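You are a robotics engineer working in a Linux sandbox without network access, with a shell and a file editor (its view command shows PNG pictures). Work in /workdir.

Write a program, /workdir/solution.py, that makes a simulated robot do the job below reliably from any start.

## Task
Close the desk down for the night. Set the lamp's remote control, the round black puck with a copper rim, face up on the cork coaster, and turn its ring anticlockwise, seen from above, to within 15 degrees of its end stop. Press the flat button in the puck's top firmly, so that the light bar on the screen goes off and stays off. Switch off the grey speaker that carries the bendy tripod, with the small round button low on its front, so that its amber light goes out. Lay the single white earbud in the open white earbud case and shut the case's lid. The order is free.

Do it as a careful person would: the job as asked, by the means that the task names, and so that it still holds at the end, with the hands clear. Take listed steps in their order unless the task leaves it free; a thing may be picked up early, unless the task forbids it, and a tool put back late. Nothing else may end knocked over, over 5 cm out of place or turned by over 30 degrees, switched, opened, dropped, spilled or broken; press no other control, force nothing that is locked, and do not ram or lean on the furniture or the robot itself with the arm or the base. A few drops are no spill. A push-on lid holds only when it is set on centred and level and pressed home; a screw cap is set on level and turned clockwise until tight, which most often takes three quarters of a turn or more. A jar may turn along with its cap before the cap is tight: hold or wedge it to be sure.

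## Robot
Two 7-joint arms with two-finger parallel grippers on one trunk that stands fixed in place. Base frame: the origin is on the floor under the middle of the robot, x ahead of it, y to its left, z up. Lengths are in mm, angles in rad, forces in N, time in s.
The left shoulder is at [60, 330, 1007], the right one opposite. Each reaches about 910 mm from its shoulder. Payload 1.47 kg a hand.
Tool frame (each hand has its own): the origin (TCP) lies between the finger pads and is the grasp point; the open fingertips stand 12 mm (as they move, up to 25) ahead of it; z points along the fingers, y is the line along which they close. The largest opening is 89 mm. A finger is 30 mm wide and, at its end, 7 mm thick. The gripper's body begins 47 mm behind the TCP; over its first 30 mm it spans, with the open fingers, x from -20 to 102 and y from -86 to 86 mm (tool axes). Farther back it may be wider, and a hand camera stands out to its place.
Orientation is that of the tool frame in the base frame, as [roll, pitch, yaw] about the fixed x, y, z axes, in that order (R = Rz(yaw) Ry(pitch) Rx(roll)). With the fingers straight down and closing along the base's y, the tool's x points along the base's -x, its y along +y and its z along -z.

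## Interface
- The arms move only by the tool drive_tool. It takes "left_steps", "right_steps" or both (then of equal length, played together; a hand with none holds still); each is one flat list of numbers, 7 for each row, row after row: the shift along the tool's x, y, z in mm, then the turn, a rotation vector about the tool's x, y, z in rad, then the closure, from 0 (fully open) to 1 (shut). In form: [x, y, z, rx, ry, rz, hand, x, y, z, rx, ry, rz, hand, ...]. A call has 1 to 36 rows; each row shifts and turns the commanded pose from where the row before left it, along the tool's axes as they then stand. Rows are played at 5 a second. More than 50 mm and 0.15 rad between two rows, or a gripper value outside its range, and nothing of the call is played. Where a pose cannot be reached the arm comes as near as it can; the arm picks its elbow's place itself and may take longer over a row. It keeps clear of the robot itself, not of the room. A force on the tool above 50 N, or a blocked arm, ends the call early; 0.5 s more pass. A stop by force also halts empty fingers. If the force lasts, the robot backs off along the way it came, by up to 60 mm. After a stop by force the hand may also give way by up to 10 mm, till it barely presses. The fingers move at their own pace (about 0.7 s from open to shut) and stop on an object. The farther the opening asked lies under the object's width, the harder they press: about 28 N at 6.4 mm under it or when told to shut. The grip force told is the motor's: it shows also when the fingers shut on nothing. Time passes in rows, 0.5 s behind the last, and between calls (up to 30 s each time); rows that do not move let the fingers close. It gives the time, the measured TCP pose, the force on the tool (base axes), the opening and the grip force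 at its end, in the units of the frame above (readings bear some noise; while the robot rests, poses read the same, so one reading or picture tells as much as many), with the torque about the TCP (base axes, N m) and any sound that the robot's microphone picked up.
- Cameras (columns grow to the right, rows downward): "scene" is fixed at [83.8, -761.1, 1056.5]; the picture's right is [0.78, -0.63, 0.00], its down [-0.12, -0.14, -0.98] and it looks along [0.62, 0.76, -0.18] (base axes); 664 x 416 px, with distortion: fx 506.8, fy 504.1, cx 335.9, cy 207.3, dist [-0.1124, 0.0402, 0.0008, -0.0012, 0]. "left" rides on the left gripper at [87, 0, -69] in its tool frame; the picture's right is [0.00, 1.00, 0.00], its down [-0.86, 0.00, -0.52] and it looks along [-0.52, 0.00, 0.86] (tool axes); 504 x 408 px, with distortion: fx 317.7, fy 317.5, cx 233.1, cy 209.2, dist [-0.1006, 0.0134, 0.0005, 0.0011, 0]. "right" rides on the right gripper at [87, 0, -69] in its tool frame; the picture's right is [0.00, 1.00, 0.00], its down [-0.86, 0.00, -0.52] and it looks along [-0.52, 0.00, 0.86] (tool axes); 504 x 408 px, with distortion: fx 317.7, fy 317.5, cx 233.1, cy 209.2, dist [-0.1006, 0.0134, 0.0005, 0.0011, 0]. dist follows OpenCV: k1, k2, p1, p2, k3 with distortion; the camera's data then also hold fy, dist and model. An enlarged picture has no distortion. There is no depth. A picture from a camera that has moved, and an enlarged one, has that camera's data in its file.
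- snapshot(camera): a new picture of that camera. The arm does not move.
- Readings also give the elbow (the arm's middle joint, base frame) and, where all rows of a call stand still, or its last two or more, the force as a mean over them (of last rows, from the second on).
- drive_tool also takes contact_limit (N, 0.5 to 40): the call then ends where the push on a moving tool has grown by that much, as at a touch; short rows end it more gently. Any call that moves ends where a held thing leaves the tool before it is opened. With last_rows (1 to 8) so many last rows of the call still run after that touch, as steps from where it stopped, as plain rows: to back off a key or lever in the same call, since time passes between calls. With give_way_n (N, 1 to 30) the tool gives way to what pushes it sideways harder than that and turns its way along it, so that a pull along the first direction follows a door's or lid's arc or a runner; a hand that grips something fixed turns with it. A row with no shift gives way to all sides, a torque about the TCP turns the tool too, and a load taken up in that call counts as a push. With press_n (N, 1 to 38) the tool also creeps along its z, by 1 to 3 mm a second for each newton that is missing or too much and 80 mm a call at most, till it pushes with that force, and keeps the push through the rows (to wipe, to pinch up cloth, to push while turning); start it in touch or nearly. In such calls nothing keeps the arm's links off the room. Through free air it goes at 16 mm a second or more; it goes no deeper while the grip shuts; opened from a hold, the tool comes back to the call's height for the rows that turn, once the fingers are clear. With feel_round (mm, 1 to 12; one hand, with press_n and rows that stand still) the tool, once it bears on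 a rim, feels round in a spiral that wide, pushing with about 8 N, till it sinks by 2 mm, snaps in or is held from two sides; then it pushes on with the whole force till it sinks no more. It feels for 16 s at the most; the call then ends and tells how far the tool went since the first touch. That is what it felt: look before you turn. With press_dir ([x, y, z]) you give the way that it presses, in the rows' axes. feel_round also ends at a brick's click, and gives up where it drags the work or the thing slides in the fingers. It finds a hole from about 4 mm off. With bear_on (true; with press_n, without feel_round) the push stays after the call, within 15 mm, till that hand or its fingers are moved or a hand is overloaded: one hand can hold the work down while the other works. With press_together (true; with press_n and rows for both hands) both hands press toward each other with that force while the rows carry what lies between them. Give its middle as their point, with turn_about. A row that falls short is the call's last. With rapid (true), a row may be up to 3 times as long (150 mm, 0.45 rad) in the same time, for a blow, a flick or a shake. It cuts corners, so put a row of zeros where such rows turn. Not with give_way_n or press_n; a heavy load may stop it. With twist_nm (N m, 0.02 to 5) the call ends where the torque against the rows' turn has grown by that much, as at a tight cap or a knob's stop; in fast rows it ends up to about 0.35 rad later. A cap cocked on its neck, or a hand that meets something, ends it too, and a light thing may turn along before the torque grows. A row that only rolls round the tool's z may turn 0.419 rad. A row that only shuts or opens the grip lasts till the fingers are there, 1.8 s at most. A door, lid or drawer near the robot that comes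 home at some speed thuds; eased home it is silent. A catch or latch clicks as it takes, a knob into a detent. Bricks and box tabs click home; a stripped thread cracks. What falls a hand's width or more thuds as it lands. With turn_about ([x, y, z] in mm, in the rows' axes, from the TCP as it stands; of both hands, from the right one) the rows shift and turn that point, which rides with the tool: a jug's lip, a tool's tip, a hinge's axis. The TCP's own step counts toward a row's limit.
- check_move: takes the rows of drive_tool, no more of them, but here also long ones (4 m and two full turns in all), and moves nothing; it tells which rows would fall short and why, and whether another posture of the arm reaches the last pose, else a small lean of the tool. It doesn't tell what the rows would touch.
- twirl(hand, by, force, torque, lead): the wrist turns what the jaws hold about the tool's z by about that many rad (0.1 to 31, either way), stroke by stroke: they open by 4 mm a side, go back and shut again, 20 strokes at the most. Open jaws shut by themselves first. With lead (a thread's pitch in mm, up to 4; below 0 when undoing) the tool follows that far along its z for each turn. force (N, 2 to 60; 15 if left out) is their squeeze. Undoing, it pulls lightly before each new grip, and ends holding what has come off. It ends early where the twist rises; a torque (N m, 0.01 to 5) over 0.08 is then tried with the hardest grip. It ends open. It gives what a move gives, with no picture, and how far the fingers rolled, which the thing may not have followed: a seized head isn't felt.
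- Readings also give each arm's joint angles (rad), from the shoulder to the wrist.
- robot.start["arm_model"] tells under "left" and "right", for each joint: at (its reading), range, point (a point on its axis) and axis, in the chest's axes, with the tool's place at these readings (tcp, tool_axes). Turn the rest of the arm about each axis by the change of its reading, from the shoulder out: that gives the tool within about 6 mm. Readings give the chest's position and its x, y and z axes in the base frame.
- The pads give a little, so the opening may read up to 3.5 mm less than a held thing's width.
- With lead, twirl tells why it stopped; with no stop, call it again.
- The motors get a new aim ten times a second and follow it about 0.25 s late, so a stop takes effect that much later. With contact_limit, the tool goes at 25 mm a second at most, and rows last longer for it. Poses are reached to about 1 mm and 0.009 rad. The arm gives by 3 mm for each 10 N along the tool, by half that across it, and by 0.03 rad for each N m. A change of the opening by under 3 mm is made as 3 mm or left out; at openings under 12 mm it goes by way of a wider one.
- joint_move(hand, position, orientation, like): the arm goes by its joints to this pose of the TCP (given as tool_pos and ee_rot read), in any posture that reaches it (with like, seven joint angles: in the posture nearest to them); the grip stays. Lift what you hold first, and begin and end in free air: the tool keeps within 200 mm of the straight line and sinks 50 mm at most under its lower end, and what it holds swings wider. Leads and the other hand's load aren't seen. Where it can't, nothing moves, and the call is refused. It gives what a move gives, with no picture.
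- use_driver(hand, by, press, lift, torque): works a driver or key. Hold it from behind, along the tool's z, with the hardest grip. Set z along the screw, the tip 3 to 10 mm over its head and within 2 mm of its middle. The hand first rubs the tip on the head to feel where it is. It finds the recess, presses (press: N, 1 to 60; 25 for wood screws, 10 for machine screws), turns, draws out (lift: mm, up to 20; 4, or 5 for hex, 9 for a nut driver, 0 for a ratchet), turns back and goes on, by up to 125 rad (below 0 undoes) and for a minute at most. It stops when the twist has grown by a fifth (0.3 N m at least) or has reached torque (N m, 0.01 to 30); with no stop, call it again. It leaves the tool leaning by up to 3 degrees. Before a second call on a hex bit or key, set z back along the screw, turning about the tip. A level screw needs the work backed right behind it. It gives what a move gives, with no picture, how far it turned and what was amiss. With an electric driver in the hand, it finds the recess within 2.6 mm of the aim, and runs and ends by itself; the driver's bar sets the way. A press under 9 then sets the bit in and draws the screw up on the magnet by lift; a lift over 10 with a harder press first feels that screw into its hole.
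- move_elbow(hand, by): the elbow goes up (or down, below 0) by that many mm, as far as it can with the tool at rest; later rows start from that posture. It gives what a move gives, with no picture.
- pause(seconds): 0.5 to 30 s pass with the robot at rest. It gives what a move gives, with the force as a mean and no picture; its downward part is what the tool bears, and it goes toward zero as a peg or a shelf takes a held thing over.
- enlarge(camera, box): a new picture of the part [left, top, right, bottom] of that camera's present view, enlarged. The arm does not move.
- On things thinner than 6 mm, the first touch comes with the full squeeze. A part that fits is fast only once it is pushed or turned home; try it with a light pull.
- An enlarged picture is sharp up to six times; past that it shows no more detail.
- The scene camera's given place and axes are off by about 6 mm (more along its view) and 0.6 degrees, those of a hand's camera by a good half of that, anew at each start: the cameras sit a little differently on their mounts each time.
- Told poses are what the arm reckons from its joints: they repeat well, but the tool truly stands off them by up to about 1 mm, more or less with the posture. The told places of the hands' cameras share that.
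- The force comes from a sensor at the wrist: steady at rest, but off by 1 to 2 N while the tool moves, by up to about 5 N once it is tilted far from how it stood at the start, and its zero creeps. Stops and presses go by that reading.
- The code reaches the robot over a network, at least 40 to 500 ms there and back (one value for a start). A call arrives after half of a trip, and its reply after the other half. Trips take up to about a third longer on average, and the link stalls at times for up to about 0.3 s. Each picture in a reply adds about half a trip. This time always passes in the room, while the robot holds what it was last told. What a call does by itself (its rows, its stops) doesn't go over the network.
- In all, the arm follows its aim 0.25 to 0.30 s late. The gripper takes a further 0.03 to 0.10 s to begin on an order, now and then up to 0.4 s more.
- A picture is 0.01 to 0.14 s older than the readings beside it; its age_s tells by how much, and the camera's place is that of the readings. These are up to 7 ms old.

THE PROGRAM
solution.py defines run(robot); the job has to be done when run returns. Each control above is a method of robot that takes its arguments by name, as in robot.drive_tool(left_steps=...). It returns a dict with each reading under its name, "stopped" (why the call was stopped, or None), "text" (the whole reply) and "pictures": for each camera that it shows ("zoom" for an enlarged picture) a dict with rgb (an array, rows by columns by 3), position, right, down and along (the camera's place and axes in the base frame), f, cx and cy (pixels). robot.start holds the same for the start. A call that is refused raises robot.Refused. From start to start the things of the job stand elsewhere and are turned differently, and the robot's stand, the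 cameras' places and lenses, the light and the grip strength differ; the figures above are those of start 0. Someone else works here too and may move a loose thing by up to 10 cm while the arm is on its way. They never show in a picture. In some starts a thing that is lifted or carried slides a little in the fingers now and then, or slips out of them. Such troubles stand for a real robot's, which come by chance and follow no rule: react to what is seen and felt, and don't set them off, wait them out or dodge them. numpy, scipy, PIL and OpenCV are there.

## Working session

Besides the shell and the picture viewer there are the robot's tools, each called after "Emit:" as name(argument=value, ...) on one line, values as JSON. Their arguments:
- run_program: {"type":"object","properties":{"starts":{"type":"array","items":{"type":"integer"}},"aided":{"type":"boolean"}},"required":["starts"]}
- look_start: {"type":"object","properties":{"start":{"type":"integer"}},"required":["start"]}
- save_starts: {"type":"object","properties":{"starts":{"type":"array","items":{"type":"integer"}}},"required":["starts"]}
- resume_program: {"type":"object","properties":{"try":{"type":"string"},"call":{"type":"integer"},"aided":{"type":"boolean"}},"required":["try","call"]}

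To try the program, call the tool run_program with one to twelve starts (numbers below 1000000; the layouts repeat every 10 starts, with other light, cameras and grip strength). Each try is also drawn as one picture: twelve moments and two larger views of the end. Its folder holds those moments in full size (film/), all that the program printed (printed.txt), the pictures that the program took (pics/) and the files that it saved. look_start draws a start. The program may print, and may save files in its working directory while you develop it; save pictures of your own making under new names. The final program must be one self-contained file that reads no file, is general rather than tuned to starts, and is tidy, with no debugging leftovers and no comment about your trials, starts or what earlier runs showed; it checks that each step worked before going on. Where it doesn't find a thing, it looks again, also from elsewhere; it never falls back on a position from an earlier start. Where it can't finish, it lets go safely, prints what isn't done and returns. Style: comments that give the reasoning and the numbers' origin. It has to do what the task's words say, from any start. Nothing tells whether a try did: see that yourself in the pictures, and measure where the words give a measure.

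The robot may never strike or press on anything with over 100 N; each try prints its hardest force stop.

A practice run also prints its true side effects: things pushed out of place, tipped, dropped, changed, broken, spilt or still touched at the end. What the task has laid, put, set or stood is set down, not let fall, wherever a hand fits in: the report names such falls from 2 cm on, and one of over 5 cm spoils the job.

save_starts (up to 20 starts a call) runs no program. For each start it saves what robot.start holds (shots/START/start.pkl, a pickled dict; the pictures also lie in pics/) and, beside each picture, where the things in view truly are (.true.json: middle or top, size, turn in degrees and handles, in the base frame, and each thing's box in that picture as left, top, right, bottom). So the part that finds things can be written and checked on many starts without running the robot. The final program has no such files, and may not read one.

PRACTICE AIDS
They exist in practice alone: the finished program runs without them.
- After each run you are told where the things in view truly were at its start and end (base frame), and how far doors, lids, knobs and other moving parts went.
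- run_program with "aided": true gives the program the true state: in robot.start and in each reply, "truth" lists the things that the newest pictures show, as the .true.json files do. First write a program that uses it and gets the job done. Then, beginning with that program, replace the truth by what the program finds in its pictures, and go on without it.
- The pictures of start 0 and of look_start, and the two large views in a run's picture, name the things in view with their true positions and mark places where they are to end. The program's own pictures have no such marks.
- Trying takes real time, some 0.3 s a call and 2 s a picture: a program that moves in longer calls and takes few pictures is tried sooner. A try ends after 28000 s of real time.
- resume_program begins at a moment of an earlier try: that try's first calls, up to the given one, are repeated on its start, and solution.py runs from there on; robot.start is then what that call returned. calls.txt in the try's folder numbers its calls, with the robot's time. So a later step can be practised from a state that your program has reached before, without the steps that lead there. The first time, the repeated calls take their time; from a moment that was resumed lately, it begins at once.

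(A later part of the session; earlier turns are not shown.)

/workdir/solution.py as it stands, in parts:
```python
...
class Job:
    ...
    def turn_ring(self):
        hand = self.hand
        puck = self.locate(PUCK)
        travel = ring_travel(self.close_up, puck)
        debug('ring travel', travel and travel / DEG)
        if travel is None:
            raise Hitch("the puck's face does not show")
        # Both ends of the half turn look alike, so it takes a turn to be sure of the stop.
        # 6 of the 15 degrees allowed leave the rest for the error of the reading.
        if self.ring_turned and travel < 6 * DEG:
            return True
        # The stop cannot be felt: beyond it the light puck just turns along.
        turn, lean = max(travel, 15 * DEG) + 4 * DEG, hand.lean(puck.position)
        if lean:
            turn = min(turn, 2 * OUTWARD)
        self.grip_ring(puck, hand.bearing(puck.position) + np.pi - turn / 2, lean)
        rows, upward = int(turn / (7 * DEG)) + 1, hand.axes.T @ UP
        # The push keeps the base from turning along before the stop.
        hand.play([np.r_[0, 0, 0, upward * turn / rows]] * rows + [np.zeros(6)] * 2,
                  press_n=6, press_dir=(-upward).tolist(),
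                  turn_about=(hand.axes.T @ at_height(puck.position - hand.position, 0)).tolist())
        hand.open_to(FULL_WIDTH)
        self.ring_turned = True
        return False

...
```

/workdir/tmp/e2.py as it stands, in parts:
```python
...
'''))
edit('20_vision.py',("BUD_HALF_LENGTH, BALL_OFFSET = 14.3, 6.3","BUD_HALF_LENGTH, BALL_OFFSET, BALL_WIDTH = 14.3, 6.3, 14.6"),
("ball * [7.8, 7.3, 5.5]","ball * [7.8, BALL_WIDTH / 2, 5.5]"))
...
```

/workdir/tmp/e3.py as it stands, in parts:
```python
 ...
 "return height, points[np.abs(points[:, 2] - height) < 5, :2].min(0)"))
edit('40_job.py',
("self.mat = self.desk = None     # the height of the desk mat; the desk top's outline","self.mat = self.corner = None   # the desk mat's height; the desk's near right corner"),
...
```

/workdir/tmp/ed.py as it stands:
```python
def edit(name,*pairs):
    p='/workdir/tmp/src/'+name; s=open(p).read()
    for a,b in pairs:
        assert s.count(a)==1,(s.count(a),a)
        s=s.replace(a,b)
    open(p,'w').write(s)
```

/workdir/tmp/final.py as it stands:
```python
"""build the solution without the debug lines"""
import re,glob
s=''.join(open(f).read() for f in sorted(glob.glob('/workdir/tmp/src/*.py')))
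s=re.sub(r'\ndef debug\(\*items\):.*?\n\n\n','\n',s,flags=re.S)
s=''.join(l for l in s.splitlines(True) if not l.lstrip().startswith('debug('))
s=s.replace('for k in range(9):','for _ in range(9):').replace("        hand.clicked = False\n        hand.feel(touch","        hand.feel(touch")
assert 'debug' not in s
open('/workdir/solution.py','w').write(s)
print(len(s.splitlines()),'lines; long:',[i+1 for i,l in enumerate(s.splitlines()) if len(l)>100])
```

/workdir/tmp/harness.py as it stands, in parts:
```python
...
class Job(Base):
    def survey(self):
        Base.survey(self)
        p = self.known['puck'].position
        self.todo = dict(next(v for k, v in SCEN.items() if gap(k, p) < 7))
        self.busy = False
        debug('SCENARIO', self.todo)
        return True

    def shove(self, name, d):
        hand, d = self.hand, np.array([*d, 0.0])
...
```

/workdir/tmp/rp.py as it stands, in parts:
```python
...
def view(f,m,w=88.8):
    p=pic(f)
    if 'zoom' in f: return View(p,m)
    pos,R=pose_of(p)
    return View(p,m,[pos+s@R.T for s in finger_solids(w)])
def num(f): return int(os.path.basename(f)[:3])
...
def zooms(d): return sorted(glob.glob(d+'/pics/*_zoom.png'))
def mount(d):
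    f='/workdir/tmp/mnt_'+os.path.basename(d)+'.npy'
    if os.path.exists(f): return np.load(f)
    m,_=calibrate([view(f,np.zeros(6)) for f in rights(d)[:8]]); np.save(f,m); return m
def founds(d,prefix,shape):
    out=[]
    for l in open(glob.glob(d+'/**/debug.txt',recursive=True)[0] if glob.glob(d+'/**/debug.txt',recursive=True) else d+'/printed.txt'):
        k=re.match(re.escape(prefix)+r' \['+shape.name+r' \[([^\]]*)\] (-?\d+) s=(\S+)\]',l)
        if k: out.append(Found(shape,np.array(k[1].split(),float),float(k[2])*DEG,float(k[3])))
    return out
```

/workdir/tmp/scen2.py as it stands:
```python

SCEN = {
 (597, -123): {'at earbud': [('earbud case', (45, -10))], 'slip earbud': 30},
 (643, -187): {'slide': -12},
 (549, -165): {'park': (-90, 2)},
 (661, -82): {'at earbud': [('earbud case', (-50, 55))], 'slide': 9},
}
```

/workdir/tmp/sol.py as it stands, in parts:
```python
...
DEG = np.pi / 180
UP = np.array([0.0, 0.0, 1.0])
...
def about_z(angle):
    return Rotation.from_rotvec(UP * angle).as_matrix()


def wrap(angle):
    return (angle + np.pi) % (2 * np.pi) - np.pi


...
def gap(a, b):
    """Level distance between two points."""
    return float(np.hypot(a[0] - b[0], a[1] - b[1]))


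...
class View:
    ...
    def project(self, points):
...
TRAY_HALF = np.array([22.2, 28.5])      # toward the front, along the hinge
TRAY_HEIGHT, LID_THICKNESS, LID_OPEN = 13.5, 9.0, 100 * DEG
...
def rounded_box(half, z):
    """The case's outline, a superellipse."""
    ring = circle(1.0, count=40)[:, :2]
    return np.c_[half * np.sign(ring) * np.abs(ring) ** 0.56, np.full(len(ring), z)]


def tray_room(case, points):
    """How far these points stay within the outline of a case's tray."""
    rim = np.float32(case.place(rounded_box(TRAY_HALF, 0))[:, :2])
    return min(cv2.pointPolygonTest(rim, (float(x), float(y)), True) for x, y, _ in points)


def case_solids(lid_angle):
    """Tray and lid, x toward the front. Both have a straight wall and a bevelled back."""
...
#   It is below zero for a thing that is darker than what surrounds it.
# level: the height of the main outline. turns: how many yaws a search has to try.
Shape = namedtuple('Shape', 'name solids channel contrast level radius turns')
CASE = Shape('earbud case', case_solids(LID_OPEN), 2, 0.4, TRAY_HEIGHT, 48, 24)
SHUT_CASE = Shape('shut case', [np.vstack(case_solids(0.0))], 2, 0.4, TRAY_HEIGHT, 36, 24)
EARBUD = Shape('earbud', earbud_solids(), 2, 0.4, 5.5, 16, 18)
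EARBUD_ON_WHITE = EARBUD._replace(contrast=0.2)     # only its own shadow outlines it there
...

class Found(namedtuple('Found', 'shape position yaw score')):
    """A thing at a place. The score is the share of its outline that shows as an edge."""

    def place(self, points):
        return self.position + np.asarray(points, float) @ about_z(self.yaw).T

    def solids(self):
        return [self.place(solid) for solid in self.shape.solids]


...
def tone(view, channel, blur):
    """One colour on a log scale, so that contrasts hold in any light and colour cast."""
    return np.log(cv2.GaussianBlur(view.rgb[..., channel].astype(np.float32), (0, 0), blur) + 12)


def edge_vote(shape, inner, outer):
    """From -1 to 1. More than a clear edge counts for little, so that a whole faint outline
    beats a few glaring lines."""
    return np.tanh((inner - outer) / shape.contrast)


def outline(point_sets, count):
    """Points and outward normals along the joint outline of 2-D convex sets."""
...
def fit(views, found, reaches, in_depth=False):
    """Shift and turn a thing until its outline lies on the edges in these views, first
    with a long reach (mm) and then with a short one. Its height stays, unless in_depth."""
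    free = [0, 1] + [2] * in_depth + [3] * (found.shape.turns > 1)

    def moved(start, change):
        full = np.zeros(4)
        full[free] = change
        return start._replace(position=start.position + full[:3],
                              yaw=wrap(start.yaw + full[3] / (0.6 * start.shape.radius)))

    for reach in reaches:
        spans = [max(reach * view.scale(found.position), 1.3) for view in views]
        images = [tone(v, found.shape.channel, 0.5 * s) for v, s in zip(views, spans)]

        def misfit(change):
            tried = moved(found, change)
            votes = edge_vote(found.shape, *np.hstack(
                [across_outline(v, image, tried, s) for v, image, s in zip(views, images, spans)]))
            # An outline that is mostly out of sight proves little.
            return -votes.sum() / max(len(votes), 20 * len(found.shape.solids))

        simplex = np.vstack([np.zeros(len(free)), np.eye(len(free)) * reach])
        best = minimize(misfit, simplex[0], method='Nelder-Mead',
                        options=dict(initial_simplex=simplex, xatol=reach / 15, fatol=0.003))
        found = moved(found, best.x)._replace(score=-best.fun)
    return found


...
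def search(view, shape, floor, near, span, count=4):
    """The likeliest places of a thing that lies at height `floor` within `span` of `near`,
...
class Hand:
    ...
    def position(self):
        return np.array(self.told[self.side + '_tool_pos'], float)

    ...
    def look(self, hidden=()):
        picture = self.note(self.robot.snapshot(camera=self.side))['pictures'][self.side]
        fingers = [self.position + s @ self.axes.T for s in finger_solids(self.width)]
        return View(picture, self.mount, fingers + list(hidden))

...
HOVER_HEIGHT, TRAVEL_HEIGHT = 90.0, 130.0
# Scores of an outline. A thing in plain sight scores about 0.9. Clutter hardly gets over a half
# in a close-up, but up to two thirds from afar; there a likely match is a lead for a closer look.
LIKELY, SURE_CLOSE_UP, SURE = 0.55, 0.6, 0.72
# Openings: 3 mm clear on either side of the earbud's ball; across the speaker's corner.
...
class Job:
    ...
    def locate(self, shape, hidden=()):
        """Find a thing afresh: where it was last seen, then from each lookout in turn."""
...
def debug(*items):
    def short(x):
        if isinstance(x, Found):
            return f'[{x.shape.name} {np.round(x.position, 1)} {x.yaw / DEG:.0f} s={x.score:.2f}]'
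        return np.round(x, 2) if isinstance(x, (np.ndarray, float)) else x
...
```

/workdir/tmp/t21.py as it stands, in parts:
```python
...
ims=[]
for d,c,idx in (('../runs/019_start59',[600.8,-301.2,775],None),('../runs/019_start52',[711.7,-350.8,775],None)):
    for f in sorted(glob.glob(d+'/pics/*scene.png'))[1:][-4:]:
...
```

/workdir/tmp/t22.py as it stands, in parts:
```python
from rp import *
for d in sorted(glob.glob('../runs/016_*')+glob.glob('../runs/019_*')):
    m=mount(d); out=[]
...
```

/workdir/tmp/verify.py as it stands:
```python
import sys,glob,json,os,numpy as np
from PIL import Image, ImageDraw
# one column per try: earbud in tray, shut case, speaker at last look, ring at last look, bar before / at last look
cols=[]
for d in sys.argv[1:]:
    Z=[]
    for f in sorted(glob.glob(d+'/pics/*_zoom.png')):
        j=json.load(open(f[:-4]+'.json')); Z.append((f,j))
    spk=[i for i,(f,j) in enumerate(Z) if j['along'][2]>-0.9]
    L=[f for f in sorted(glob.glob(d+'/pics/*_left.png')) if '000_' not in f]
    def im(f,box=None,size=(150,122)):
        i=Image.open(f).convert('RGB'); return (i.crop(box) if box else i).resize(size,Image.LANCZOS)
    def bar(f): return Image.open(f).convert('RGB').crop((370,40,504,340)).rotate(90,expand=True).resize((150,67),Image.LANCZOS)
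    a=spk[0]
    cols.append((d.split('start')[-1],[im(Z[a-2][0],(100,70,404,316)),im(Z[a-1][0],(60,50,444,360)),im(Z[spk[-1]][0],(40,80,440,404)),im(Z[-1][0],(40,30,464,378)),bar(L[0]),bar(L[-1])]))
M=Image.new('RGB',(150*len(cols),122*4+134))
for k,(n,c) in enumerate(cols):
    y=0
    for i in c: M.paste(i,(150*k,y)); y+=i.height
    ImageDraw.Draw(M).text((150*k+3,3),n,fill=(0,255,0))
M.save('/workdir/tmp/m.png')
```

```bash
cd /workdir && cp solution.py tmp/good_v3_debug.py; for d in runs/021_*; do f=$(find $d -name debug.txt); echo "$d: $(grep -h '^faint\|HITCH\|^nudge\|^lid\|^pressed\|^streak\|^ring travel\|^button' $f | sed 's/^faint/f/; s/ring travel/rt/; s/\[.*//' | tr '\n' '|' | cut -c1-330)"; done; python3 tmp/verify.py runs/021_start*
```

```text
runs/021_start10059: f 0 1.0 1.0|f 52 0.95 0.8|f 40 0.89 0.51|lid True True 23.54|pressed 4 True|rt 150.58|rt 0.37|streak None|button True |streak 147.46|rt 0.45|streak 147.46|
runs/021_start170: f 0 1.0 1.0|f 54 1.0 0.91|f 31 1.0 1.0|lid True True 23.45|pressed 5 True|rt 149.97|rt 0.35|streak None|button True |streak 148.38|rt 0.28|streak 148.38|
runs/021_start2281: f 0 1.0 1.0|f 57 1.0 0.83|f 38 0.89 0.67|lid True True 25.79|pressed 3 True|rt 150.37|rt 0.45|streak None|button True |streak 127.14|rt 0.29|streak 127.14|
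runs/021_start33392: f 0 1.0 1.0|f 24 1.0 1.0|f 35 1.0 0.97|lid True True 23.45|pressed 3 True|rt 150.06|rt 0.35|streak None|button True |streak 127.14|rt 0.47|streak 127.14|
runs/021_start404: f 1 1.0 1.0|f 48 1.0 0.84|f 41 0.85 0.68|lid True True 23.42|pressed 4 True|rt 150.62|rt 0.45|streak None|button True |streak 116.11|rt 0.73|streak 116.11|
runs/021_start55503: f 5 1.0 1.0|f 22 1.0 1.0|f 36 1.0 0.89|lid True True 23.55|pressed 4 True|rt 150.49|rt 0.21|streak None|button True |streak 137.06|rt 0.45|streak 137.06|
runs/021_start6615: f 12 0.92 0.83|f 36 1.0 0.86|f 41 0.92 0.62|HITCH the earbud case has moved|lid True True 24.09|pressed 6 True|rt 150.23|rt 0.2|streak None|button True |streak 135.77|rt 0.32|streak 135.77|
runs/021_start777726: f 10 1.0 1.0|f 22 1.0 0.9|f 36 1.0 0.91|lid True True 23.79|pressed 3 True|rt 150.89|rt 0.48|streak None|button True |streak 113.55|rt 0.6|streak 113.55|
runs/021_start8837: f 13 1.0 0.83|f 65 0.97 0.86|f 35 0.97 0.94|lid True True 27.02|pressed 7 True|rt 150.76|rt 0.14|streak None|button True |streak 149.69|rt -0.01|streak 149.69|
runs/021_start99948: f 39 1.0 0.93|f 58 1.0 0.89|f 38 0.95 0.59|lid True True 23.17|pressed 5 True|rt 150.0|rt 0.39|streak None|button True |streak 148.38|rt 0.39|streak 148.38|
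```

View /workdir/tmp/m.png

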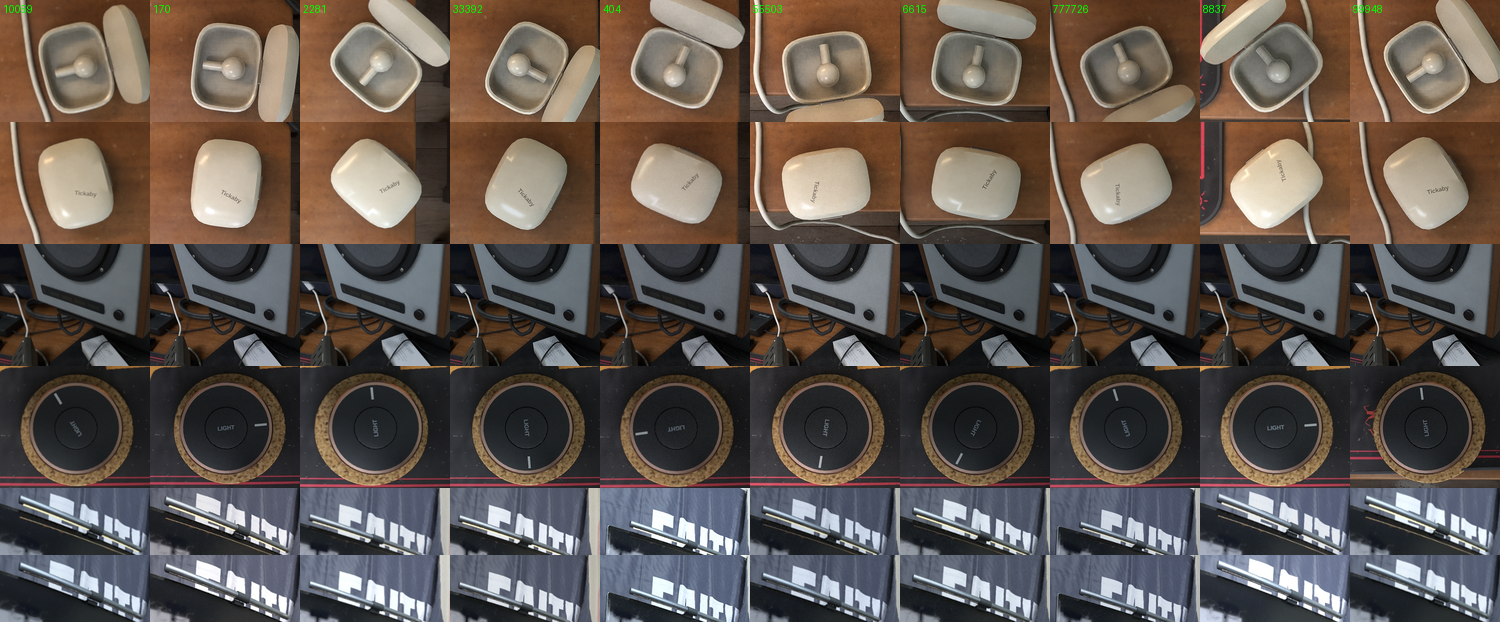

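```bash
cd /workdir/tmp && rm -rf src_v3 && cp -r src src_v3 && cp sol.py sol_v3.py && python3 - <<'E'
from ed import edit
edit('20_vision.py',
('''# level: the height of the main outline. turns: how many yaws a search has to try.
Shape = namedtuple('Shape', 'name solids channel contrast level radius turns')
CASE = Shape('earbud case', case_solids(LID_OPEN), 2, 0.4, TRAY_HEIGHT, 48, 24)
''','''# level: the height of the main outline. turns: how many yaws a search has to try.
# play: how far it may lean. The case may rest on the 4 mm cable, and its lid is loose.
Shape = namedtuple('Shape', 'name solids channel contrast level radius turns play', defaults=[0])
CASE = Shape('earbud case', case_solids(LID_OPEN), 2, 0.4, TRAY_HEIGHT, 48, 24, 18 * DEG)
'''),
('''class Found(namedtuple('Found', 'shape position yaw score')):
    """A thing at a place. The score is the share of its outline that shows as an edge."""

    def place(self, points):
        return self.position + np.asarray(points, float) @ about_z(self.yaw).T
''','''class Found(namedtuple('Found', 'shape position yaw score lean', defaults=[np.zeros(2)])):
    """A thing at a place. The score is the share of its outline that shows as an edge. The
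    lean, toward its own x and y, is slight and so is taken as a shear about the main outline."""

    def place(self, points):
        points = np.asarray(points, float)
        shear = (points[..., 2:] - self.shape.level) * np.r_[self.lean, 0]
        return self.position + (points + shear) @ about_z(self.yaw).T
'''),
('''    free = [0, 1] + [2] * in_depth + [3] * (found.shape.turns > 1)

    def moved(start, change):
        full = np.zeros(4)
        full[free] = change
        return start._replace(position=start.position + full[:3],
                              yaw=wrap(start.yaw + full[3] / (0.6 * start.shape.radius)))
''','''    shape = found.shape
    free = [0, 1] + [2] * in_depth + [3] * (shape.turns > 1) + [4, 5] * (shape.play > 0)

    def moved(start, change):
        full = np.zeros(6)
        full[free] = change
        turn = full[3:] / (0.6 * shape.radius)
        return start._replace(position=start.position + full[:3], yaw=wrap(start.yaw + turn[0]),
                              lean=np.clip(start.lean + turn[1:], -shape.play, shape.play))
'''),
('''        images = [tone(v, found.shape.channel, 0.5 * s)''','''        images = [tone(v, shape.channel, 0.5 * s)'''),
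('''            votes = edge_vote(found.shape, *np.hstack(''','''            votes = edge_vote(shape, *np.hstack('''),
('''20 * len(found.shape.solids))''','''20 * len(shape.solids))'''),
('rounded_box(TRAY_HALF, 0))','rounded_box(TRAY_HALF, TRAY_HEIGHT))'))
edit('40_job.py',("s={x.score:.2f}]'","s={x.score:.2f}]' + (f' lean{np.round(x.lean / DEG)}' if x.shape.play else '')"))
E
sh build.sh; cat > t24.py <<'E'
from rp import *
import sol_v3, time, sys
from multiprocessing import Pool
def one(d):
    cv2.setNumThreads(1)
    m=mount(d); cs=founds(d,'inspect',CASE); zs=zooms(d); out=[]
    c=cs[1] if d[-2:] in('52','62') else cs[0]
    for z in zs:
        v=view(z,m); p=v.project(c.position+UP*13.5)
        if np.hypot(p[0]-v.rgb.shape[1]/2,p[1]-v.rgb.shape[0]/2)<40 and fit([v],c,(0.8,)).score>0.55: break
    f=z.replace('%03d_zoom'%num(z),'%03d_right'%(num(z)-1)); w=view(f,m)
    for S in (sol_v3,sol):
        t=time.time(); r=S.search(w,S.CASE,c.position[2],c.position,130); t=time.time()-t
        b=r[0]; flip=max([x.score for x in r if gap(x.position,b.position)<25 and abs(wrap(x.yaw-b.yaw))>0.6],default=0)
        riv=max([x.score for x in r if gap(x.position,b.position)>25],default=0)
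        e=S.fit([v],b,(2.0,0.8))
        out.append(f'{b.score:.2f} flip {flip:.2f} riv {riv:.2f} -> {e.score:.2f} d={gap(e.position,c.position):.1f} {wrap(e.yaw-c.yaw)/DEG:.0f} '+(str(np.round(e.lean/DEG)) if S is sol else '')+f' {t:.1f}s')
    return d[8:]+' | '+' | '.join(out)
with Pool(6) as p:
    for l in p.map(one,sorted(glob.glob('../runs/021_*')+glob.glob('../runs/016_*'))+['../runs/019_start52','../runs/020_start62']): print(l)
E
python3 t24.py
```

```text
multiprocessing.pool.RemoteTraceback: 
"""
Traceback (most recent call last):
  File "/workdir/tmp/t24.py", line 11, in one
    f=z.replace('%03d_zoom'%num(z),'%03d_right'%(num(z)-1)); w=view(f,m)
                                                               ~~~~^^^^^
  File "/workdir/tmp/rp.py", line 12, in view
    p=pic(f)
  File "/workdir/tmp/rp.py", line 7, in pic
    p=json.load(open(f[:-4]+'.json')); p['rgb']=np.array(Image.open(f).convert('RGB')); return p
                ~~~~^^^^^^^^^^^^^^^^
FileNotFoundError: [Errno 2] No such file or directory: '../runs/021_start777726/pics/027_right.json'
"""

The above exception was the direct cause of the following exception:

Traceback (most recent call last):
  File "/workdir/tmp/t24.py", line 20, in <module>
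    for l in p.map(one,sorted(glob.glob('../runs/021_*')+glob.glob('../runs/016_*'))+['../runs/019_start52','../runs/020_start62']): print(l)
             ~~~~~^^^^^^^^^^^^^^^^^^^^^^^^^^^^^^^^^^^^^^^^^^^^^^^^^^^^^^^^^^^^^^^^^^^^^^^^^^^^^^^^^^^^^^^^^^^^^^^^^^^^^^^^^^^^^^^^^
FileNotFoundError: [Errno 2] No such file or directory: '../runs/021_start777726/pics/027_right.json'
```

```bash
cd /workdir/tmp && sed -i "s/    f=z.replace.*/    f=[r for r in rights(d) if num(r)<num(z)][-1]; w=view(f,m)/" t24.py && python3 t24.py
```

```text
016_start1014 | 0.99 flip 0.48 riv 0.41 -> 0.99 d=0.1 -0  1.6s | 0.99 flip 0.50 riv 0.36 -> 0.99 d=0.1 -0 [-0.  0.] 3.3s
016_start23456 | 0.96 flip 0.29 riv 0.41 -> 0.95 d=0.0 -0  1.6s | 0.96 flip 0.51 riv 0.47 -> 0.95 d=0.1 -0 [0. 0.] 3.3s
016_start300452 | 0.98 flip 0.48 riv 0.38 -> 0.98 d=0.0 0  1.7s | 0.98 flip 0.48 riv 0.51 -> 0.98 d=0.1 0 [0. 0.] 3.2s
016_start4107 | 0.96 flip 0.48 riv 0.27 -> 0.95 d=0.0 -0  1.5s | 0.96 flip 0.52 riv 0.29 -> 0.96 d=0.1 -1 [-0. -1.] 2.9s
016_start523000 | 0.99 flip 0.50 riv 0.34 -> 0.99 d=0.1 0  1.6s | 0.99 flip 0.52 riv 0.34 -> 0.99 d=0.1 0 [-0. -0.] 3.1s
016_start68233 | 0.93 flip 0.42 riv 0.37 -> 0.93 d=0.0 0  1.6s | 0.93 flip 0.54 riv 0.35 -> 0.93 d=0.2 0 [-1. -0.] 3.2s
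016_start7771 | 0.98 flip 0.48 riv 0.32 -> 0.99 d=0.1 0  1.6s | 0.98 flip 0.52 riv 0.54 -> 0.99 d=0.1 0 [-0.  0.] 3.0s
016_start845215 | 0.97 flip 0.46 riv 0.25 -> 0.98 d=0.0 -0  1.6s | 0.97 flip 0.54 riv 0.56 -> 0.98 d=0.1 0 [-0. -0.] 3.2s
016_start91209 | 0.99 flip 0.55 riv 0.42 -> 0.99 d=0.0 0  1.5s | 0.99 flip 0.64 riv 0.54 -> 0.99 d=0.0 0 [ 0. -0.] 3.1s
016_start999998 | 0.99 flip 0.51 riv 0.43 -> 0.99 d=0.1 0  1.6s | 0.99 flip 0.60 riv 0.52 -> 0.99 d=0.1 0 [-0. -0.] 2.9s
021_start10059 | 0.97 flip 0.51 riv 0.43 -> 0.98 d=0.1 0  1.6s | 0.98 flip 0.68 riv 0.54 -> 0.98 d=0.2 0 [-0. -0.] 3.1s
021_start170 | 0.99 flip 0.50 riv 0.34 -> 0.99 d=0.0 0  1.6s | 0.99 flip 0.50 riv 0.53 -> 0.99 d=0.0 0 [-0.  0.] 3.2s
021_start2281 | 0.98 flip 0.49 riv 0.32 -> 0.98 d=0.1 0  1.5s | 0.98 flip 0.54 riv 0.38 -> 0.99 d=0.2 0 [-1.  0.] 3.1s
021_start33392 | 0.98 flip 0.48 riv 0.34 -> 0.98 d=0.1 0  1.5s | 0.98 flip 0.51 riv 0.35 -> 0.98 d=0.1 0 [0. 0.] 3.4s
021_start404 | 0.98 flip 0.46 riv 0.42 -> 0.99 d=0.1 -0  1.6s | 0.99 flip 0.50 riv 0.57 -> 0.99 d=0.0 -0 [-0.  0.] 3.2s
021_start55503 | 0.96 flip 0.43 riv 0.27 -> 0.93 d=0.1 0  1.6s | 0.96 flip 0.49 riv 0.27 -> 0.94 d=0.0 0 [0. 0.] 3.1s
021_start6615 | 0.98 flip 0.47 riv 0.26 -> 0.98 d=0.0 0  1.5s | 0.98 flip 0.61 riv 0.50 -> 0.98 d=0.1 0 [-0.  0.] 3.0s
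021_start777726 | 0.96 flip 0.30 riv 0.39 -> 0.95 d=0.0 -0  1.6s | 0.96 flip 0.49 riv 0.48 -> 0.95 d=0.0 -0 [0. 0.] 3.2s
021_start8837 | 0.96 flip 0.49 riv 0.35 -> 0.95 d=0.0 -0  1.2s | 0.96 flip 0.52 riv 0.38 -> 0.95 d=0.1 -1 [-0. -1.] 2.0s
021_start99948 | 0.99 flip 0.51 riv 0.43 -> 0.99 d=0.0 0  0.9s | 0.99 flip 0.57 riv 0.52 -> 0.99 d=0.0 0 [-0.  0.] 2.0s
019_start52 | 0.71 flip 0.49 riv 0.37 -> 0.62 d=0.3 -1  0.9s | 0.95 flip 0.49 riv 0.37 -> 0.95 d=0.3 -2 [-5. -2.] 2.0s
020_start62 | 0.72 flip 0.48 riv 0.37 -> 0.64 d=0.1 -0  1.0s | 0.95 flip 0.48 riv 0.39 -> 0.95 d=0.2 -1 [-5. -2.] 1.8s
```

```bash
cd /workdir/tmp && python3 - <<'E'
from ed import edit
edit('35_const.py',
('''# Scores of an outline. A thing in plain sight scores about 0.9. Clutter hardly gets over a half
# in a close-up, but up to two thirds from afar; there a likely match is a lead for a closer look.
LIKELY, SURE_CLOSE_UP, SURE = 0.55, 0.6, 0.72''','''# Scores of an outline. In a close-up a thing scores about 0.9 and clutter hardly over a half;
# from afar the two lie closer, so there a likely match is only a lead for a closer look.
LIKELY, SURE = 0.55, 0.72'''))
edit('40_job.py',('SURE_CLOSE_UP','SURE'))
s=open('harness.py').read()
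s=s.replace("        debug('SCENARIO', self.todo)\n","        debug('SCENARIO', self.todo)\n        if 'first' in self.todo:\n            self.locate(CASE); self.shove(CASE.name, self.todo['first'])\n")
open('harness.py','w').write(s)
open('scen3.py','w').write('''

SCEN = {
 (597, -123): {'first': (43, 47)},
 (549, -165): {'first': (0, 40)},
 (661, -82): {'first': (-44, 70)},
}
''')
E
sh build.sh; cat > t25.py <<'E'
from rp import *
for d in ('../runs/019_start52','../runs/018_start43'):
    m=mount(d); cs=founds(d,'inspect',CASE); seen=[]
    for c in cs:
        if any(gap(c.position,s)<8 for s in seen): continue
        seen.append(c.position)
        for z in zooms(d):
            v=view(z,m); p=v.project(c.position+UP*13.5)
            if np.hypot(p[0]-v.rgb.shape[1]/2,p[1]-v.rgb.shape[0]/2)<30 and fit([v],c,(0.8,)).score>c.score-0.05:
                e=fit([v],c,(3.0,1.5,2.0,0.8)); print(d,c.position,c.score,'->',round(e.score,2),np.round(e.lean/DEG)); break
E
python3 t25.py; cd ..; cat tmp/sol.py tmp/harness.py tmp/scen3.py > solution.py
```

```text
../runs/019_start52 [ 711.7 -350.8  760.2] 0.98 -> 0.98 [0. 0.]
../runs/019_start52 [ 662.2 -295.9  760.2] 0.62 -> 0.95 [-5. -2.]
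../runs/018_start43 [ 568.3 -330.4  760.2] 0.93 -> 0.93 [-0. -0.]
../runs/018_start43 [ 600.7 -352.8  760.2] 0.71 -> 0.99 [-5. -0.]
```

Emit:
run_program(starts=[73,79,72])

```text
start 73: the program ran to its end; ended at 308 s after 170 calls; force stops 0; side effects: earbud case was pushed out of place; picture: runs/022_start73/film.png
truly, at the start (base frame, mm): lamp controller middle [597.0, -123.0, 771.0], turned 167.0 degrees; coaster middle [620.0, 20.0, 766.0], turned -90.0 degrees; brightness ring middle [597.0, -123.0, 787.0], turned to 150.0 degrees (shut 0.0, open 180.0); lamp button middle [597.0, -123.0, 794.0], slid to -0.0 (shut 0.0, open 2.0); bench speaker power button middle [821.0, -368.0, 920.0], slid to -0.0 (shut 0.0, open 2.0); earbud middle [658.0, -205.0, 768.0], turned 112.0 degrees; earbud case middle [569.0, -330.0, 767.0], turned 99.0 degrees; earbud case lid middle [537.0, -335.0, 795.0], turned to 100.0 degrees (shut 0.0, open 105.0); charging cable middle [600.0, -392.0, 713.0]
truly, at the end (base frame, mm): lamp controller middle [622.0, 21.0, 777.0], turned 172.0 degrees; coaster middle [621.0, 20.0, 766.0], turned -89.0 degrees; brightness ring middle [622.0, 21.0, 793.0], turned to 0.0 degrees (shut 0.0, open 180.0); lamp button middle [622.0, 21.0, 800.0], slid to -0.0 (shut 0.0, open 2.0); bench speaker power button middle [820.0, -367.0, 919.0], slid to -0.0 (shut 0.0, open 2.0); earbud case middle [614.0, -286.0, 770.0], turned 100.0 degrees; earbud case lid middle [615.0, -287.0, 783.0], turned to -0.0 degrees (shut 0.0, open 105.0); paper towel middle [590.0, 177.0, 768.0], its own corners [[520.0, 132.0, 760.0], [540.0, 118.0, 784.0], [638.0, 108.0, 768.0], [619.0, 105.0, 763.0]], 53% lying open; ctrl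 key middle [691.0, 283.0, 774.0], slid to -0.0 (shut 0.0, open 1.0); fn key middle [696.0, 258.0, 774.0], slid to -0.0 (shut 0.0, open 1.0); shift key middle [712.0, 280.0, 775.0], slid to -0.0 (shut 0.0, open 1.0); alt key middle [700.0, 235.0, 774.0], slid to -0.0 (shut 0.0, open 1.0); z key middle [718.0, 250.0, 775.0], slid to -0.0 (shut 0.0, open 1.0); caps key middle [731.0, 288.0, 776.0], slid to -0.0 (shut 0.0, open 1.0); x key middle [721.0, 232.0, 775.0], slid to -0.0 (shut 0.0, open 1.0); a key middle [736.0, 263.0, 776.0], slid to -0.0 (shut 0.0, open 1.0)
truly, parts that move: brightness ring turns from 0 (shut) to 180 (open) degrees: 150 at the start, -0 to 150.1 on the way, 0 at the end; lamp button slides from 0 (shut) to 2 (open) mm: -0 at the start, -0 to 2 on the way, -0 at the end; bench speaker power button slides from 0 (shut) to 2 (open) mm: -0 at the start, -0 to 1.2 on the way, -0 at the end; earbud case lid turns from 0 (shut) to 105 (open) degrees: 100 at the start, 0 to 100.3 on the way, -0 at the end; ctrl key slides from 0 (shut) to 1 (open) mm: -0 at the start, -0 to -0 on the way, -0 at the end; fn key slides from 0 (shut) to 1 (open) mm: -0 at the start, -0 to -0 on the way, -0 at the end; shift key slides from 0 (shut) to 1 (open) mm: -0 at the start, -0 to -0 on the way, -0 at the end; alt key slides from 0 (shut) to 1 (open) mm: -0 at the start, -0 to -0 on the way, -0 at the end
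The desk is closed down.

start 79: the program ran to its end; ended at 261 s after 170 calls; force stops 0; side effects: none; picture: runs/022_start79/film.png
truly, at the start (base frame, mm): lamp controller middle [549.0, -165.0, 771.0], turned 26.0 degrees; coaster middle [570.0, 20.0, 766.0], turned -90.0 degrees; brightness ring middle [549.0, -165.0, 787.0], turned to 150.0 degrees (shut 0.0, open 180.0); lamp button middle [549.0, -165.0, 794.0], slid to -0.0 (shut 0.0, open 2.0); bench speaker power button middle [770.0, -368.0, 920.0], slid to -0.0 (shut 0.0, open 2.0); earbud middle [535.0, -57.0, 768.0], turned -116.0 degrees; earbud case middle [601.0, -301.0, 767.0], turned -166.0 degrees; earbud case lid middle [609.0, -333.0, 795.0], turned to 100.0 degrees (shut 0.0, open 105.0); side tripod leg end middle [811.0, -441.0, 1155.0], turned to -0.0 degrees (shut 0.0, open 60.0); side tripod leg middle [838.0, -397.0, 1198.0], turned to 0.0 degrees (shut 0.0, open 60.0)
truly, at the end (base frame, mm): lamp controller middle [572.0, 21.0, 777.0], turned 31.0 degrees; coaster middle [571.0, 20.0, 766.0], turned -90.0 degrees; brightness ring middle [572.0, 21.0, 793.0], turned to 0.0 degrees (shut 0.0, open 180.0); lamp button middle [572.0, 21.0, 800.0], slid to -0.0 (shut 0.0, open 2.0); bench speaker power button middle [770.0, -367.0, 920.0], slid to -0.0 (shut 0.0, open 2.0); earbud case middle [600.0, -260.0, 769.0], turned -165.0 degrees; earbud case lid middle [600.0, -258.0, 783.0], turned to -0.0 degrees (shut 0.0, open 105.0); ctrl key middle [641.0, 283.0, 774.0], slid to -0.0 (shut 0.0, open 1.0); fn key middle [646.0, 258.0, 774.0], slid to -0.0 (shut 0.0, open 1.0); shift key middle [662.0, 280.0, 775.0], slid to -0.0 (shut 0.0, open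 1.0); paper towel middle [540.0, 177.0, 768.0], its own corners [[470.0, 132.0, 760.0], [490.0, 118.0, 784.0], [588.0, 108.0, 768.0], [569.0, 105.0, 763.0]], 53% lying open; alt key middle [650.0, 235.0, 774.0], slid to -0.0 (shut 0.0, open 1.0); caps key middle [681.0, 288.0, 776.0], slid to -0.0 (shut 0.0, open 1.0); z key middle [668.0, 250.0, 775.0], slid to -0.0 (shut 0.0, open 1.0); a key middle [686.0, 263.0, 776.0], slid to -0.0 (shut 0.0, open 1.0); x key middle [671.0, 232.0, 775.0], slid to -0.0 (shut 0.0, open 1.0)
truly, parts that move: brightness ring turns from 0 (shut) to 180 (open) degrees: 150 at the start, -0 to 150.1 on the way, 0 at the end; lamp button slides from 0 (shut) to 2 (open) mm: -0 at the start, -0 to 2 on the way, -0 at the end; bench speaker power button slides from 0 (shut) to 2 (open) mm: -0 at the start, -0 to 1.1 on the way, -0 at the end; earbud case lid turns from 0 (shut) to 105 (open) degrees: 100 at the start, 0 to 100.5 on the way, -0 at the end; side tripod leg end turns from 0 (shut) to 60 (open) degrees: -0 at the start, -0 to -0 on the way, -0 at the end; side tripod leg turns from 0 (shut) to 60 (open) degrees: 0 at the start, 0 to 0 on the way, 0 at the end; ctrl key slides from 0 (shut) to 1 (open) mm: -0 at the start, -0 to -0 on the way, -0 at the end; fn key slides from 0 (shut) to 1 (open) mm: -0 at the start, -0 to -0 on the way, -0 at the end
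The desk is closed down.

start 72: the program ran to its end; ended at 301 s after 179 calls; force stops 0; side effects: earbud case was pushed out of place; picture: runs/022_start72/film.png
truly, at the start (base frame, mm): lamp controller middle [661.0, -82.0, 771.0], turned -180.0 degrees; coaster middle [670.0, 20.0, 766.0], turned -90.0 degrees; brightness ring middle [661.0, -82.0, 787.0], turned to 150.0 degrees (shut 0.0, open 180.0); lamp button middle [661.0, -82.0, 794.0], slid to -0.0 (shut 0.0, open 2.0); bench speaker power button middle [871.0, -368.0, 920.0], slid to -0.0 (shut 0.0, open 2.0); earbud middle [637.0, -194.0, 768.0], turned -6.0 degrees; earbud case middle [712.0, -351.0, 767.0], turned 152.0 degrees; earbud case lid middle [697.0, -380.0, 795.0], turned to 100.0 degrees (shut 0.0, open 105.0); paper towel middle [640.0, 177.0, 768.0], its own corners [[570.0, 132.0, 760.0], [590.0, 118.0, 784.0], [688.0, 108.0, 768.0], [669.0, 105.0, 763.0]], 53% lying open
truly, at the end (base frame, mm): lamp controller middle [670.0, 21.0, 777.0], turned -175.0 degrees; coaster middle [671.0, 20.0, 766.0], turned -89.0 degrees; brightness ring middle [670.0, 21.0, 793.0], turned to 0.0 degrees (shut 0.0, open 180.0); lamp button middle [670.0, 21.0, 800.0], slid to -0.0 (shut 0.0, open 2.0); bench speaker power button middle [870.0, -367.0, 920.0], slid to -0.0 (shut 0.0, open 2.0); earbud case middle [667.0, -290.0, 770.0], turned 154.0 degrees; earbud case lid middle [667.0, -292.0, 783.0], turned to -0.0 degrees (shut 0.0, open 105.0); paper towel middle [640.0, 177.0, 768.0], its own corners [[570.0, 132.0, 760.0], [590.0, 118.0, 784.0], [688.0, 108.0, 768.0], [669.0, 105.0, 763.0]], 53% lying open; ctrl key middle [741.0, 283.0, 774.0],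 slid to -0.0 (shut 0.0, open 1.0); fn key middle [746.0, 258.0, 774.0], slid to -0.0 (shut 0.0, open 1.0); shift key middle [762.0, 280.0, 775.0], slid to -0.0 (shut 0.0, open 1.0); alt key middle [750.0, 235.0, 774.0], slid to -0.0 (shut 0.0, open 1.0); z key middle [768.0, 250.0, 775.0], slid to -0.0 (shut 0.0, open 1.0); caps key middle [781.0, 288.0, 776.0], slid to -0.0 (shut 0.0, open 1.0); x key middle [771.0, 232.0, 775.0], slid to -0.0 (shut 0.0, open 1.0); a key middle [786.0, 263.0, 776.0], slid to -0.0 (shut 0.0, open 1.0)
truly, parts that move: brightness ring turns from 0 (shut) to 180 (open) degrees: 150 at the start, -0 to 150 on the way, 0 at the end; lamp button slides from 0 (shut) to 2 (open) mm: -0 at the start, -0 to 2 on the way, -0 at the end; bench speaker power button slides from 0 (shut) to 2 (open) mm: -0 at the start, -0 to 1.5 on the way, -0 at the end; earbud case lid turns from 0 (shut) to 105 (open) degrees: 100 at the start, 0 to 100.6 on the way, -0 at the end; fn key slides from 0 (shut) to 1 (open) mm: -0 at the start, -0 to -0 on the way, -0 at the end; shift key slides from 0 (shut) to 1 (open) mm: -0 at the start, -0 to -0 on the way, -0 at the end; alt key slides from 0 (shut) to 1 (open) mm: -0 at the start, -0 to -0 on the way, -0 at the end; z key slides from 0 (shut) to 1 (open) mm: -0 at the start, -0 to -0 on the way, -0 at the end
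The desk is closed down.
```

```bash
cd /workdir && cp tmp/good_v3_debug.py solution.py; for s in 73 79 72; do echo == $s; f=$(find runs/022_start$s -name debug.txt); awk '/^speaker/{exit} {print}' $f | grep -v "^carried\|^survey\|^route\|^take\|^faint\|SCEN\|>>>" | sed 's/stopped in row.*//' | cut -c1-130 | tail -n +3; done; python3 tmp/verify.py runs/022_start*; python3 -c "
from PIL import Image
im=Image.open('tmp/m.png'); im.crop((0,0,min(450,im.width),244)).resize((900,488),Image.LANCZOS).save('tmp/m.png')"
```

```text
== 73
inspect [earbud case [ 612.3 -284.4  759.8] 10 s=0.89] lean[-2. -7.]
in tray
inspect [earbud [ 657.3 -205.   762.8] 22 s=0.99]
still there [earbud [ 656.7 -204.9  762.8] 23 s=0.99] 0.6
set down [ 612.3 -284.6  793.8] 14.0 
inspect [earbud case [ 612.4 -283.9  759.8] 10 s=0.90] lean[-2. -8.]
in tray [earbud [ 614.2 -284.8  762.8] 12 s=0.88] 9.71 6.15
still there [earbud case [ 611.7 -283.2  759.8] 12 s=0.72] lean[-5. -7.] 0.97
lid True True 26.81
inspect [shut case [ 614.1 -287.1  759.8] -171 s=0.96]
== 79
inspect [earbud case [ 600.2 -259.6  759.4] 105 s=0.95] lean[ 6. -1.]
in tray [earbud [ 580.2 -241.6  762.4] -129 s=0.45] -11.53 -4.32
inspect [earbud [535.3 -57.8 762.4] 154 s=0.99]
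still there [earbud [534.7 -57.1 762.4] 155 s=0.99] 0.95
set down [ 601.5 -258.2  793.6] 14.1 
inspect [earbud case [ 600.1 -259.9  759.4] 105 s=0.95] lean[ 5. -0.]
in tray [earbud [ 601.3 -260.   762.4] -75 s=0.86] 8.48 7.45
still there [earbud case [ 596.6 -256.1  759.4] 103 s=0.59] lean[3. 7.] 5.19
lid True True 26.76
inspect [shut case [ 599.9 -259.2  759.4] 107 s=0.96]
== 72
inspect [earbud case [ 668.1 -282.   759.8] 63 s=0.95] lean[-5. -4.]
in tray
inspect [earbud [ 637.  -193.2  762.8] -96 s=0.98]
still there [earbud [ 637.2 -193.4  762.8] -96 s=0.99] 0.28
set down [ 668.7 -281.2  793.9] 13.9 
inspect [earbud case [ 667.4 -282.   759.8] 63 s=0.95] lean[-5. -4.]
in tray [earbud [ 667.3 -283.5  762.8] -117 s=0.90] 9.42 6.51
still there [earbud case [ 668.7 -280.3  759.8] 61 s=0.42] lean[-7.  3.] 2.09
HITCH the earbud case has moved
inspect [earbud case [ 667.7 -282.2  759.8] 63 s=0.95] lean[-5. -4.]
in tray [earbud [ 667.5 -283.6  762.8] -117 s=0.90] 9.44 6.48
still there [earbud case [ 669.  -280.2  759.8] 61 s=0.43] lean[-8.  3.] 2.42
lid True True 27.21
inspect [shut case [ 666.9 -291.1  759.8] 63 s=0.96]
```

View /workdir/tmp/m.png

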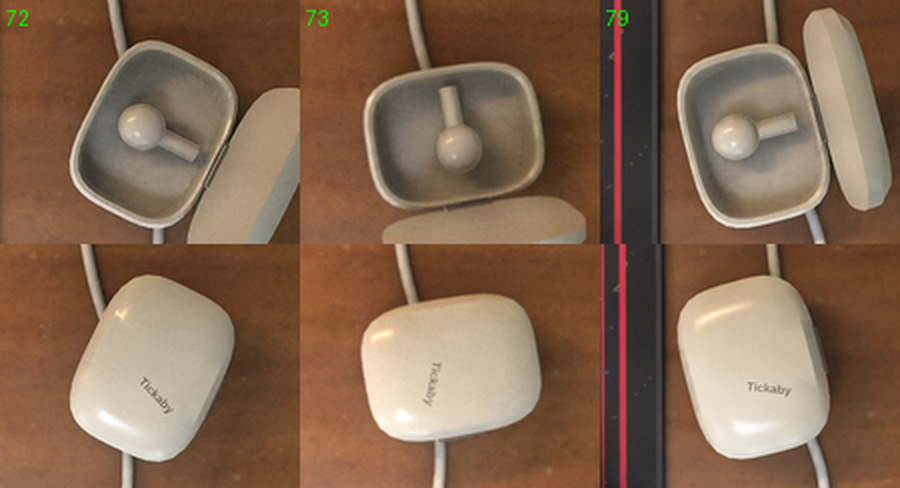

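```bash
cd /workdir && python3 tmp/final.py && python3 - <<'E'
import ast,builtins,re
src=open('/workdir/solution.py').read(); t=ast.parse(src)
names=[n.id for n in ast.walk(t) if isinstance(n,ast.Name) and isinstance(n.ctx,ast.Load)]+[n.attr for n in ast.walk(t) if isinstance(n,ast.Attribute)]
defs=[n.name for n in ast.walk(t) if isinstance(n,(ast.FunctionDef,ast.ClassDef))]+[x.id for n in t.body if isinstance(n,ast.Assign) for x in ast.walk(n.targets[0]) if isinstance(x,ast.Name)]
print('unused:',[d for d in defs if d not in names])
for f in ast.walk(t):
    if isinstance(f,ast.FunctionDef):
        st={n.id for n in ast.walk(f) if isinstance(n,ast.Name) and isinstance(n.ctx,ast.Store)}|{a.arg for a in f.args.args}
        ld={n.id for n in ast.walk(f) if isinstance(n,ast.Name) and isinstance(n.ctx,ast.Load)}
        if st-ld-{'_','self'}: print(f.name,st-ld-{'_','self'})
print([l for l in src.splitlines() if re.search(r'open\(|trial|start \d|earlier run|layout',l)])
E
sed -n '/    # -- the earbud/,/    def plan_pinch/p' solution.py; sed -n '/^def faintly_shows/,/^def ring_travel/p' solution.py; tail -28 solution.py
```

```text
1260 lines; long: []
unused: ['__init__', '__init__', '__init__']
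search {'score'}
['            self.push_into_the_open(bud)', '    def push_into_the_open(self, bud):']
    # -- the earbud

    def put_earbud_away(self):
        # From above a shut case looks much like a bare tray, so the touch has to agree.
        if self.lid_down and self.inspect(SHUT_CASE, self.known[CASE.name].position):
            del self.known[CASE.name]
            return True
        case = self.locate(CASE)
        bud = self.earbud_at_tray(case)
        if not bud:
            self.lay_earbud(case)
        elif tray_room(case, bud.solids()[0]) > 1 and tray_room(case, bud.solids()[1]) > 2.5:
            self.shut_lid(case)
        else:                                   # a stem on the 2.5 mm wall would jam the lid
            self.nudge(bud, [case.position + UP * (TRAY_HEIGHT + 1.5)], case.solids()[1])
        return False

    def earbud_at_tray(self, case):
        """The earbud, if the close-up of the case shows its middle well inside the rim, which
        itself looks much like a stem. The tray's floor is 3 mm thick."""
        leads = search(self.close_up, EARBUD_ON_WHITE, case.position[2] + 3, case.position, 18)
        buds = [fit([self.close_up], lead, (0.8,)) for lead in leads]
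        return max((b for b in buds if b.score > LIKELY and tray_room(case, [b.position]) > 6),
                   key=lambda bud: bud.score, default=None)

    def lay_earbud(self, case):
        hand = self.hand
        bud = self.locate(EARBUD)
        try:
            grip, heading, opening = self.plan_pinch(bud)
        except Hitch:
            self.push_into_the_open(bud)
            return
        release, release_heading = self.plan_release(case, (bud.position - grip) @ unit(heading))
        route = self.plan_route(grip, heading, release, release_heading)
        self.hover(grip, hand_axes(heading), opening, bud)
        # The fingertips feel for the surface and rise a little, so as not to scrape it.
        self.lower(grip + UP * 10)
        hand.feel(grip - UP * 8, 2.5, 1.5)
        hand.follow([(hand.position + UP * 1.5, hand.axes)])
        self.take(bud, 4, 20)                   # the stem is 5.6 mm thick and the ball 14 to 16
        # The case may be moved meanwhile, even into the way. So it is checked before setting
        # off, before the fingers come near it, and over it.
        near = max(sum(gap(position, release) > 65 for position, _ in route), 1)
        for part in filter(None, (route[:1], route[1:near], route[near:])):
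            self.carry(part)
            self.confirm(case, faintly_shows(hand.look(), case))
        self.set_down(RELEASE_WIDTH)

    def push_into_the_open(self, bud):
        """Get an earbud away from the case or the puck, but not toward the desk's edges."""
        obstacles = self.obstacles(CASE, PUCK)

        def room(goal):
            return min(*(gap(goal, point) for point in obstacles), *(goal[:2] - self.corner))

        self.nudge(bud, sorted(bud.position + circle(35, 3, 24), key=room, reverse=True), obstacles)

    def nudge(self, bud, goals, obstacles):
        """Push the earbud with the flat side of the shut fingers, their tips at the goal's
        height, to the first of these goals to which they have a way."""
        for goal, aside, turn in itertools.product(goals, (0, -9, 9), (-90, 90)):
            way = np.arctan2(*(goal - bud.position)[1::-1])
            heading = way + turn * DEG
            # A finger is 7 mm thick; it comes down 6 mm behind the earbud.
            rear = ((np.vstack(bud.solids()) - bud.position) @ unit(way)).min() - 7
            end = goal + rear * unit(way) + aside * unit(heading) + UP * tip_reach(0)
            path = np.linspace(end - (gap(goal, bud.position) + 6) * unit(way), end, 6)
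            if all(self.fits(p, heading) and finger_room(obstacles, p, heading, 0) > 1.5
                   for p in path):
                self.hover(path[0], hand_axes(heading), FULL_WIDTH, bud)
                self.hand.open_to(0)
                self.lower(path[0])
                self.hand.feel(end, 4, 3)
                return
        raise Hitch('there is no room for the fingers at the earbud')

    def plan_pinch(self, bud):
def faintly_shows(view, found):
    """Whether the colour changes in any way along most of what is in sight of a thing's
    outline, give or take 3 mm. From behind, the glossy lid is hardly brighter than the wood."""
    reach = 2.0 * view.scale(found.position)
    image = np.dstack([tone(view, channel, 0.4 * reach) for channel in range(3)])
    shares = []
    for shift in (np.zeros(3), *circle(1.5, count=6), *circle(3.0, count=8)):
        inner, outer = across_outline(view, image, found._replace(position=found.position + shift),
                                      reach)
        changes = np.linalg.norm(inner - outer, axis=1) > 0.2
        shares.append(changes.mean() if len(changes) > 10 else 1.0)
    return max(shares) > 0.75


def ring_travel(view, puck):
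        hand.feel(touch - UP * 12, 10, 1.2)
        self.get_clear()
        # It has to stay off, so the look comes only after a while.
        self.robot.pause(seconds=5)
        return False


def run(robot):
    job = Job(robot)
    reason = job.see_through(job.survey)
    if reason:
        print(f'Nothing is done: {reason}.')
        return
    # The lamp comes last, so that the rest is done in its light.
    earbud = [('the earbud in its shut case', job.put_earbud_away)]
    others = [('the speaker off', job.switch_speaker_off),
              ('the puck on the coaster', job.set_puck_on_coaster),
              ('the ring at its stop', job.turn_ring),
              ('the light bar off', job.switch_lamp_off)]
    undone = {}
    # A second round checks that what could be undone since still holds.
    for name, step in earbud + others + others + [('the hand clear', job.stand_back)]:
        undone[name] = undone.get(name) or job.see_through(step)
    for name, reason in undone.items():
        if reason:
            print(f'Not done: {name} ({reason}).')
    if not any(undone.values()):
        print('The desk is closed down.')
```

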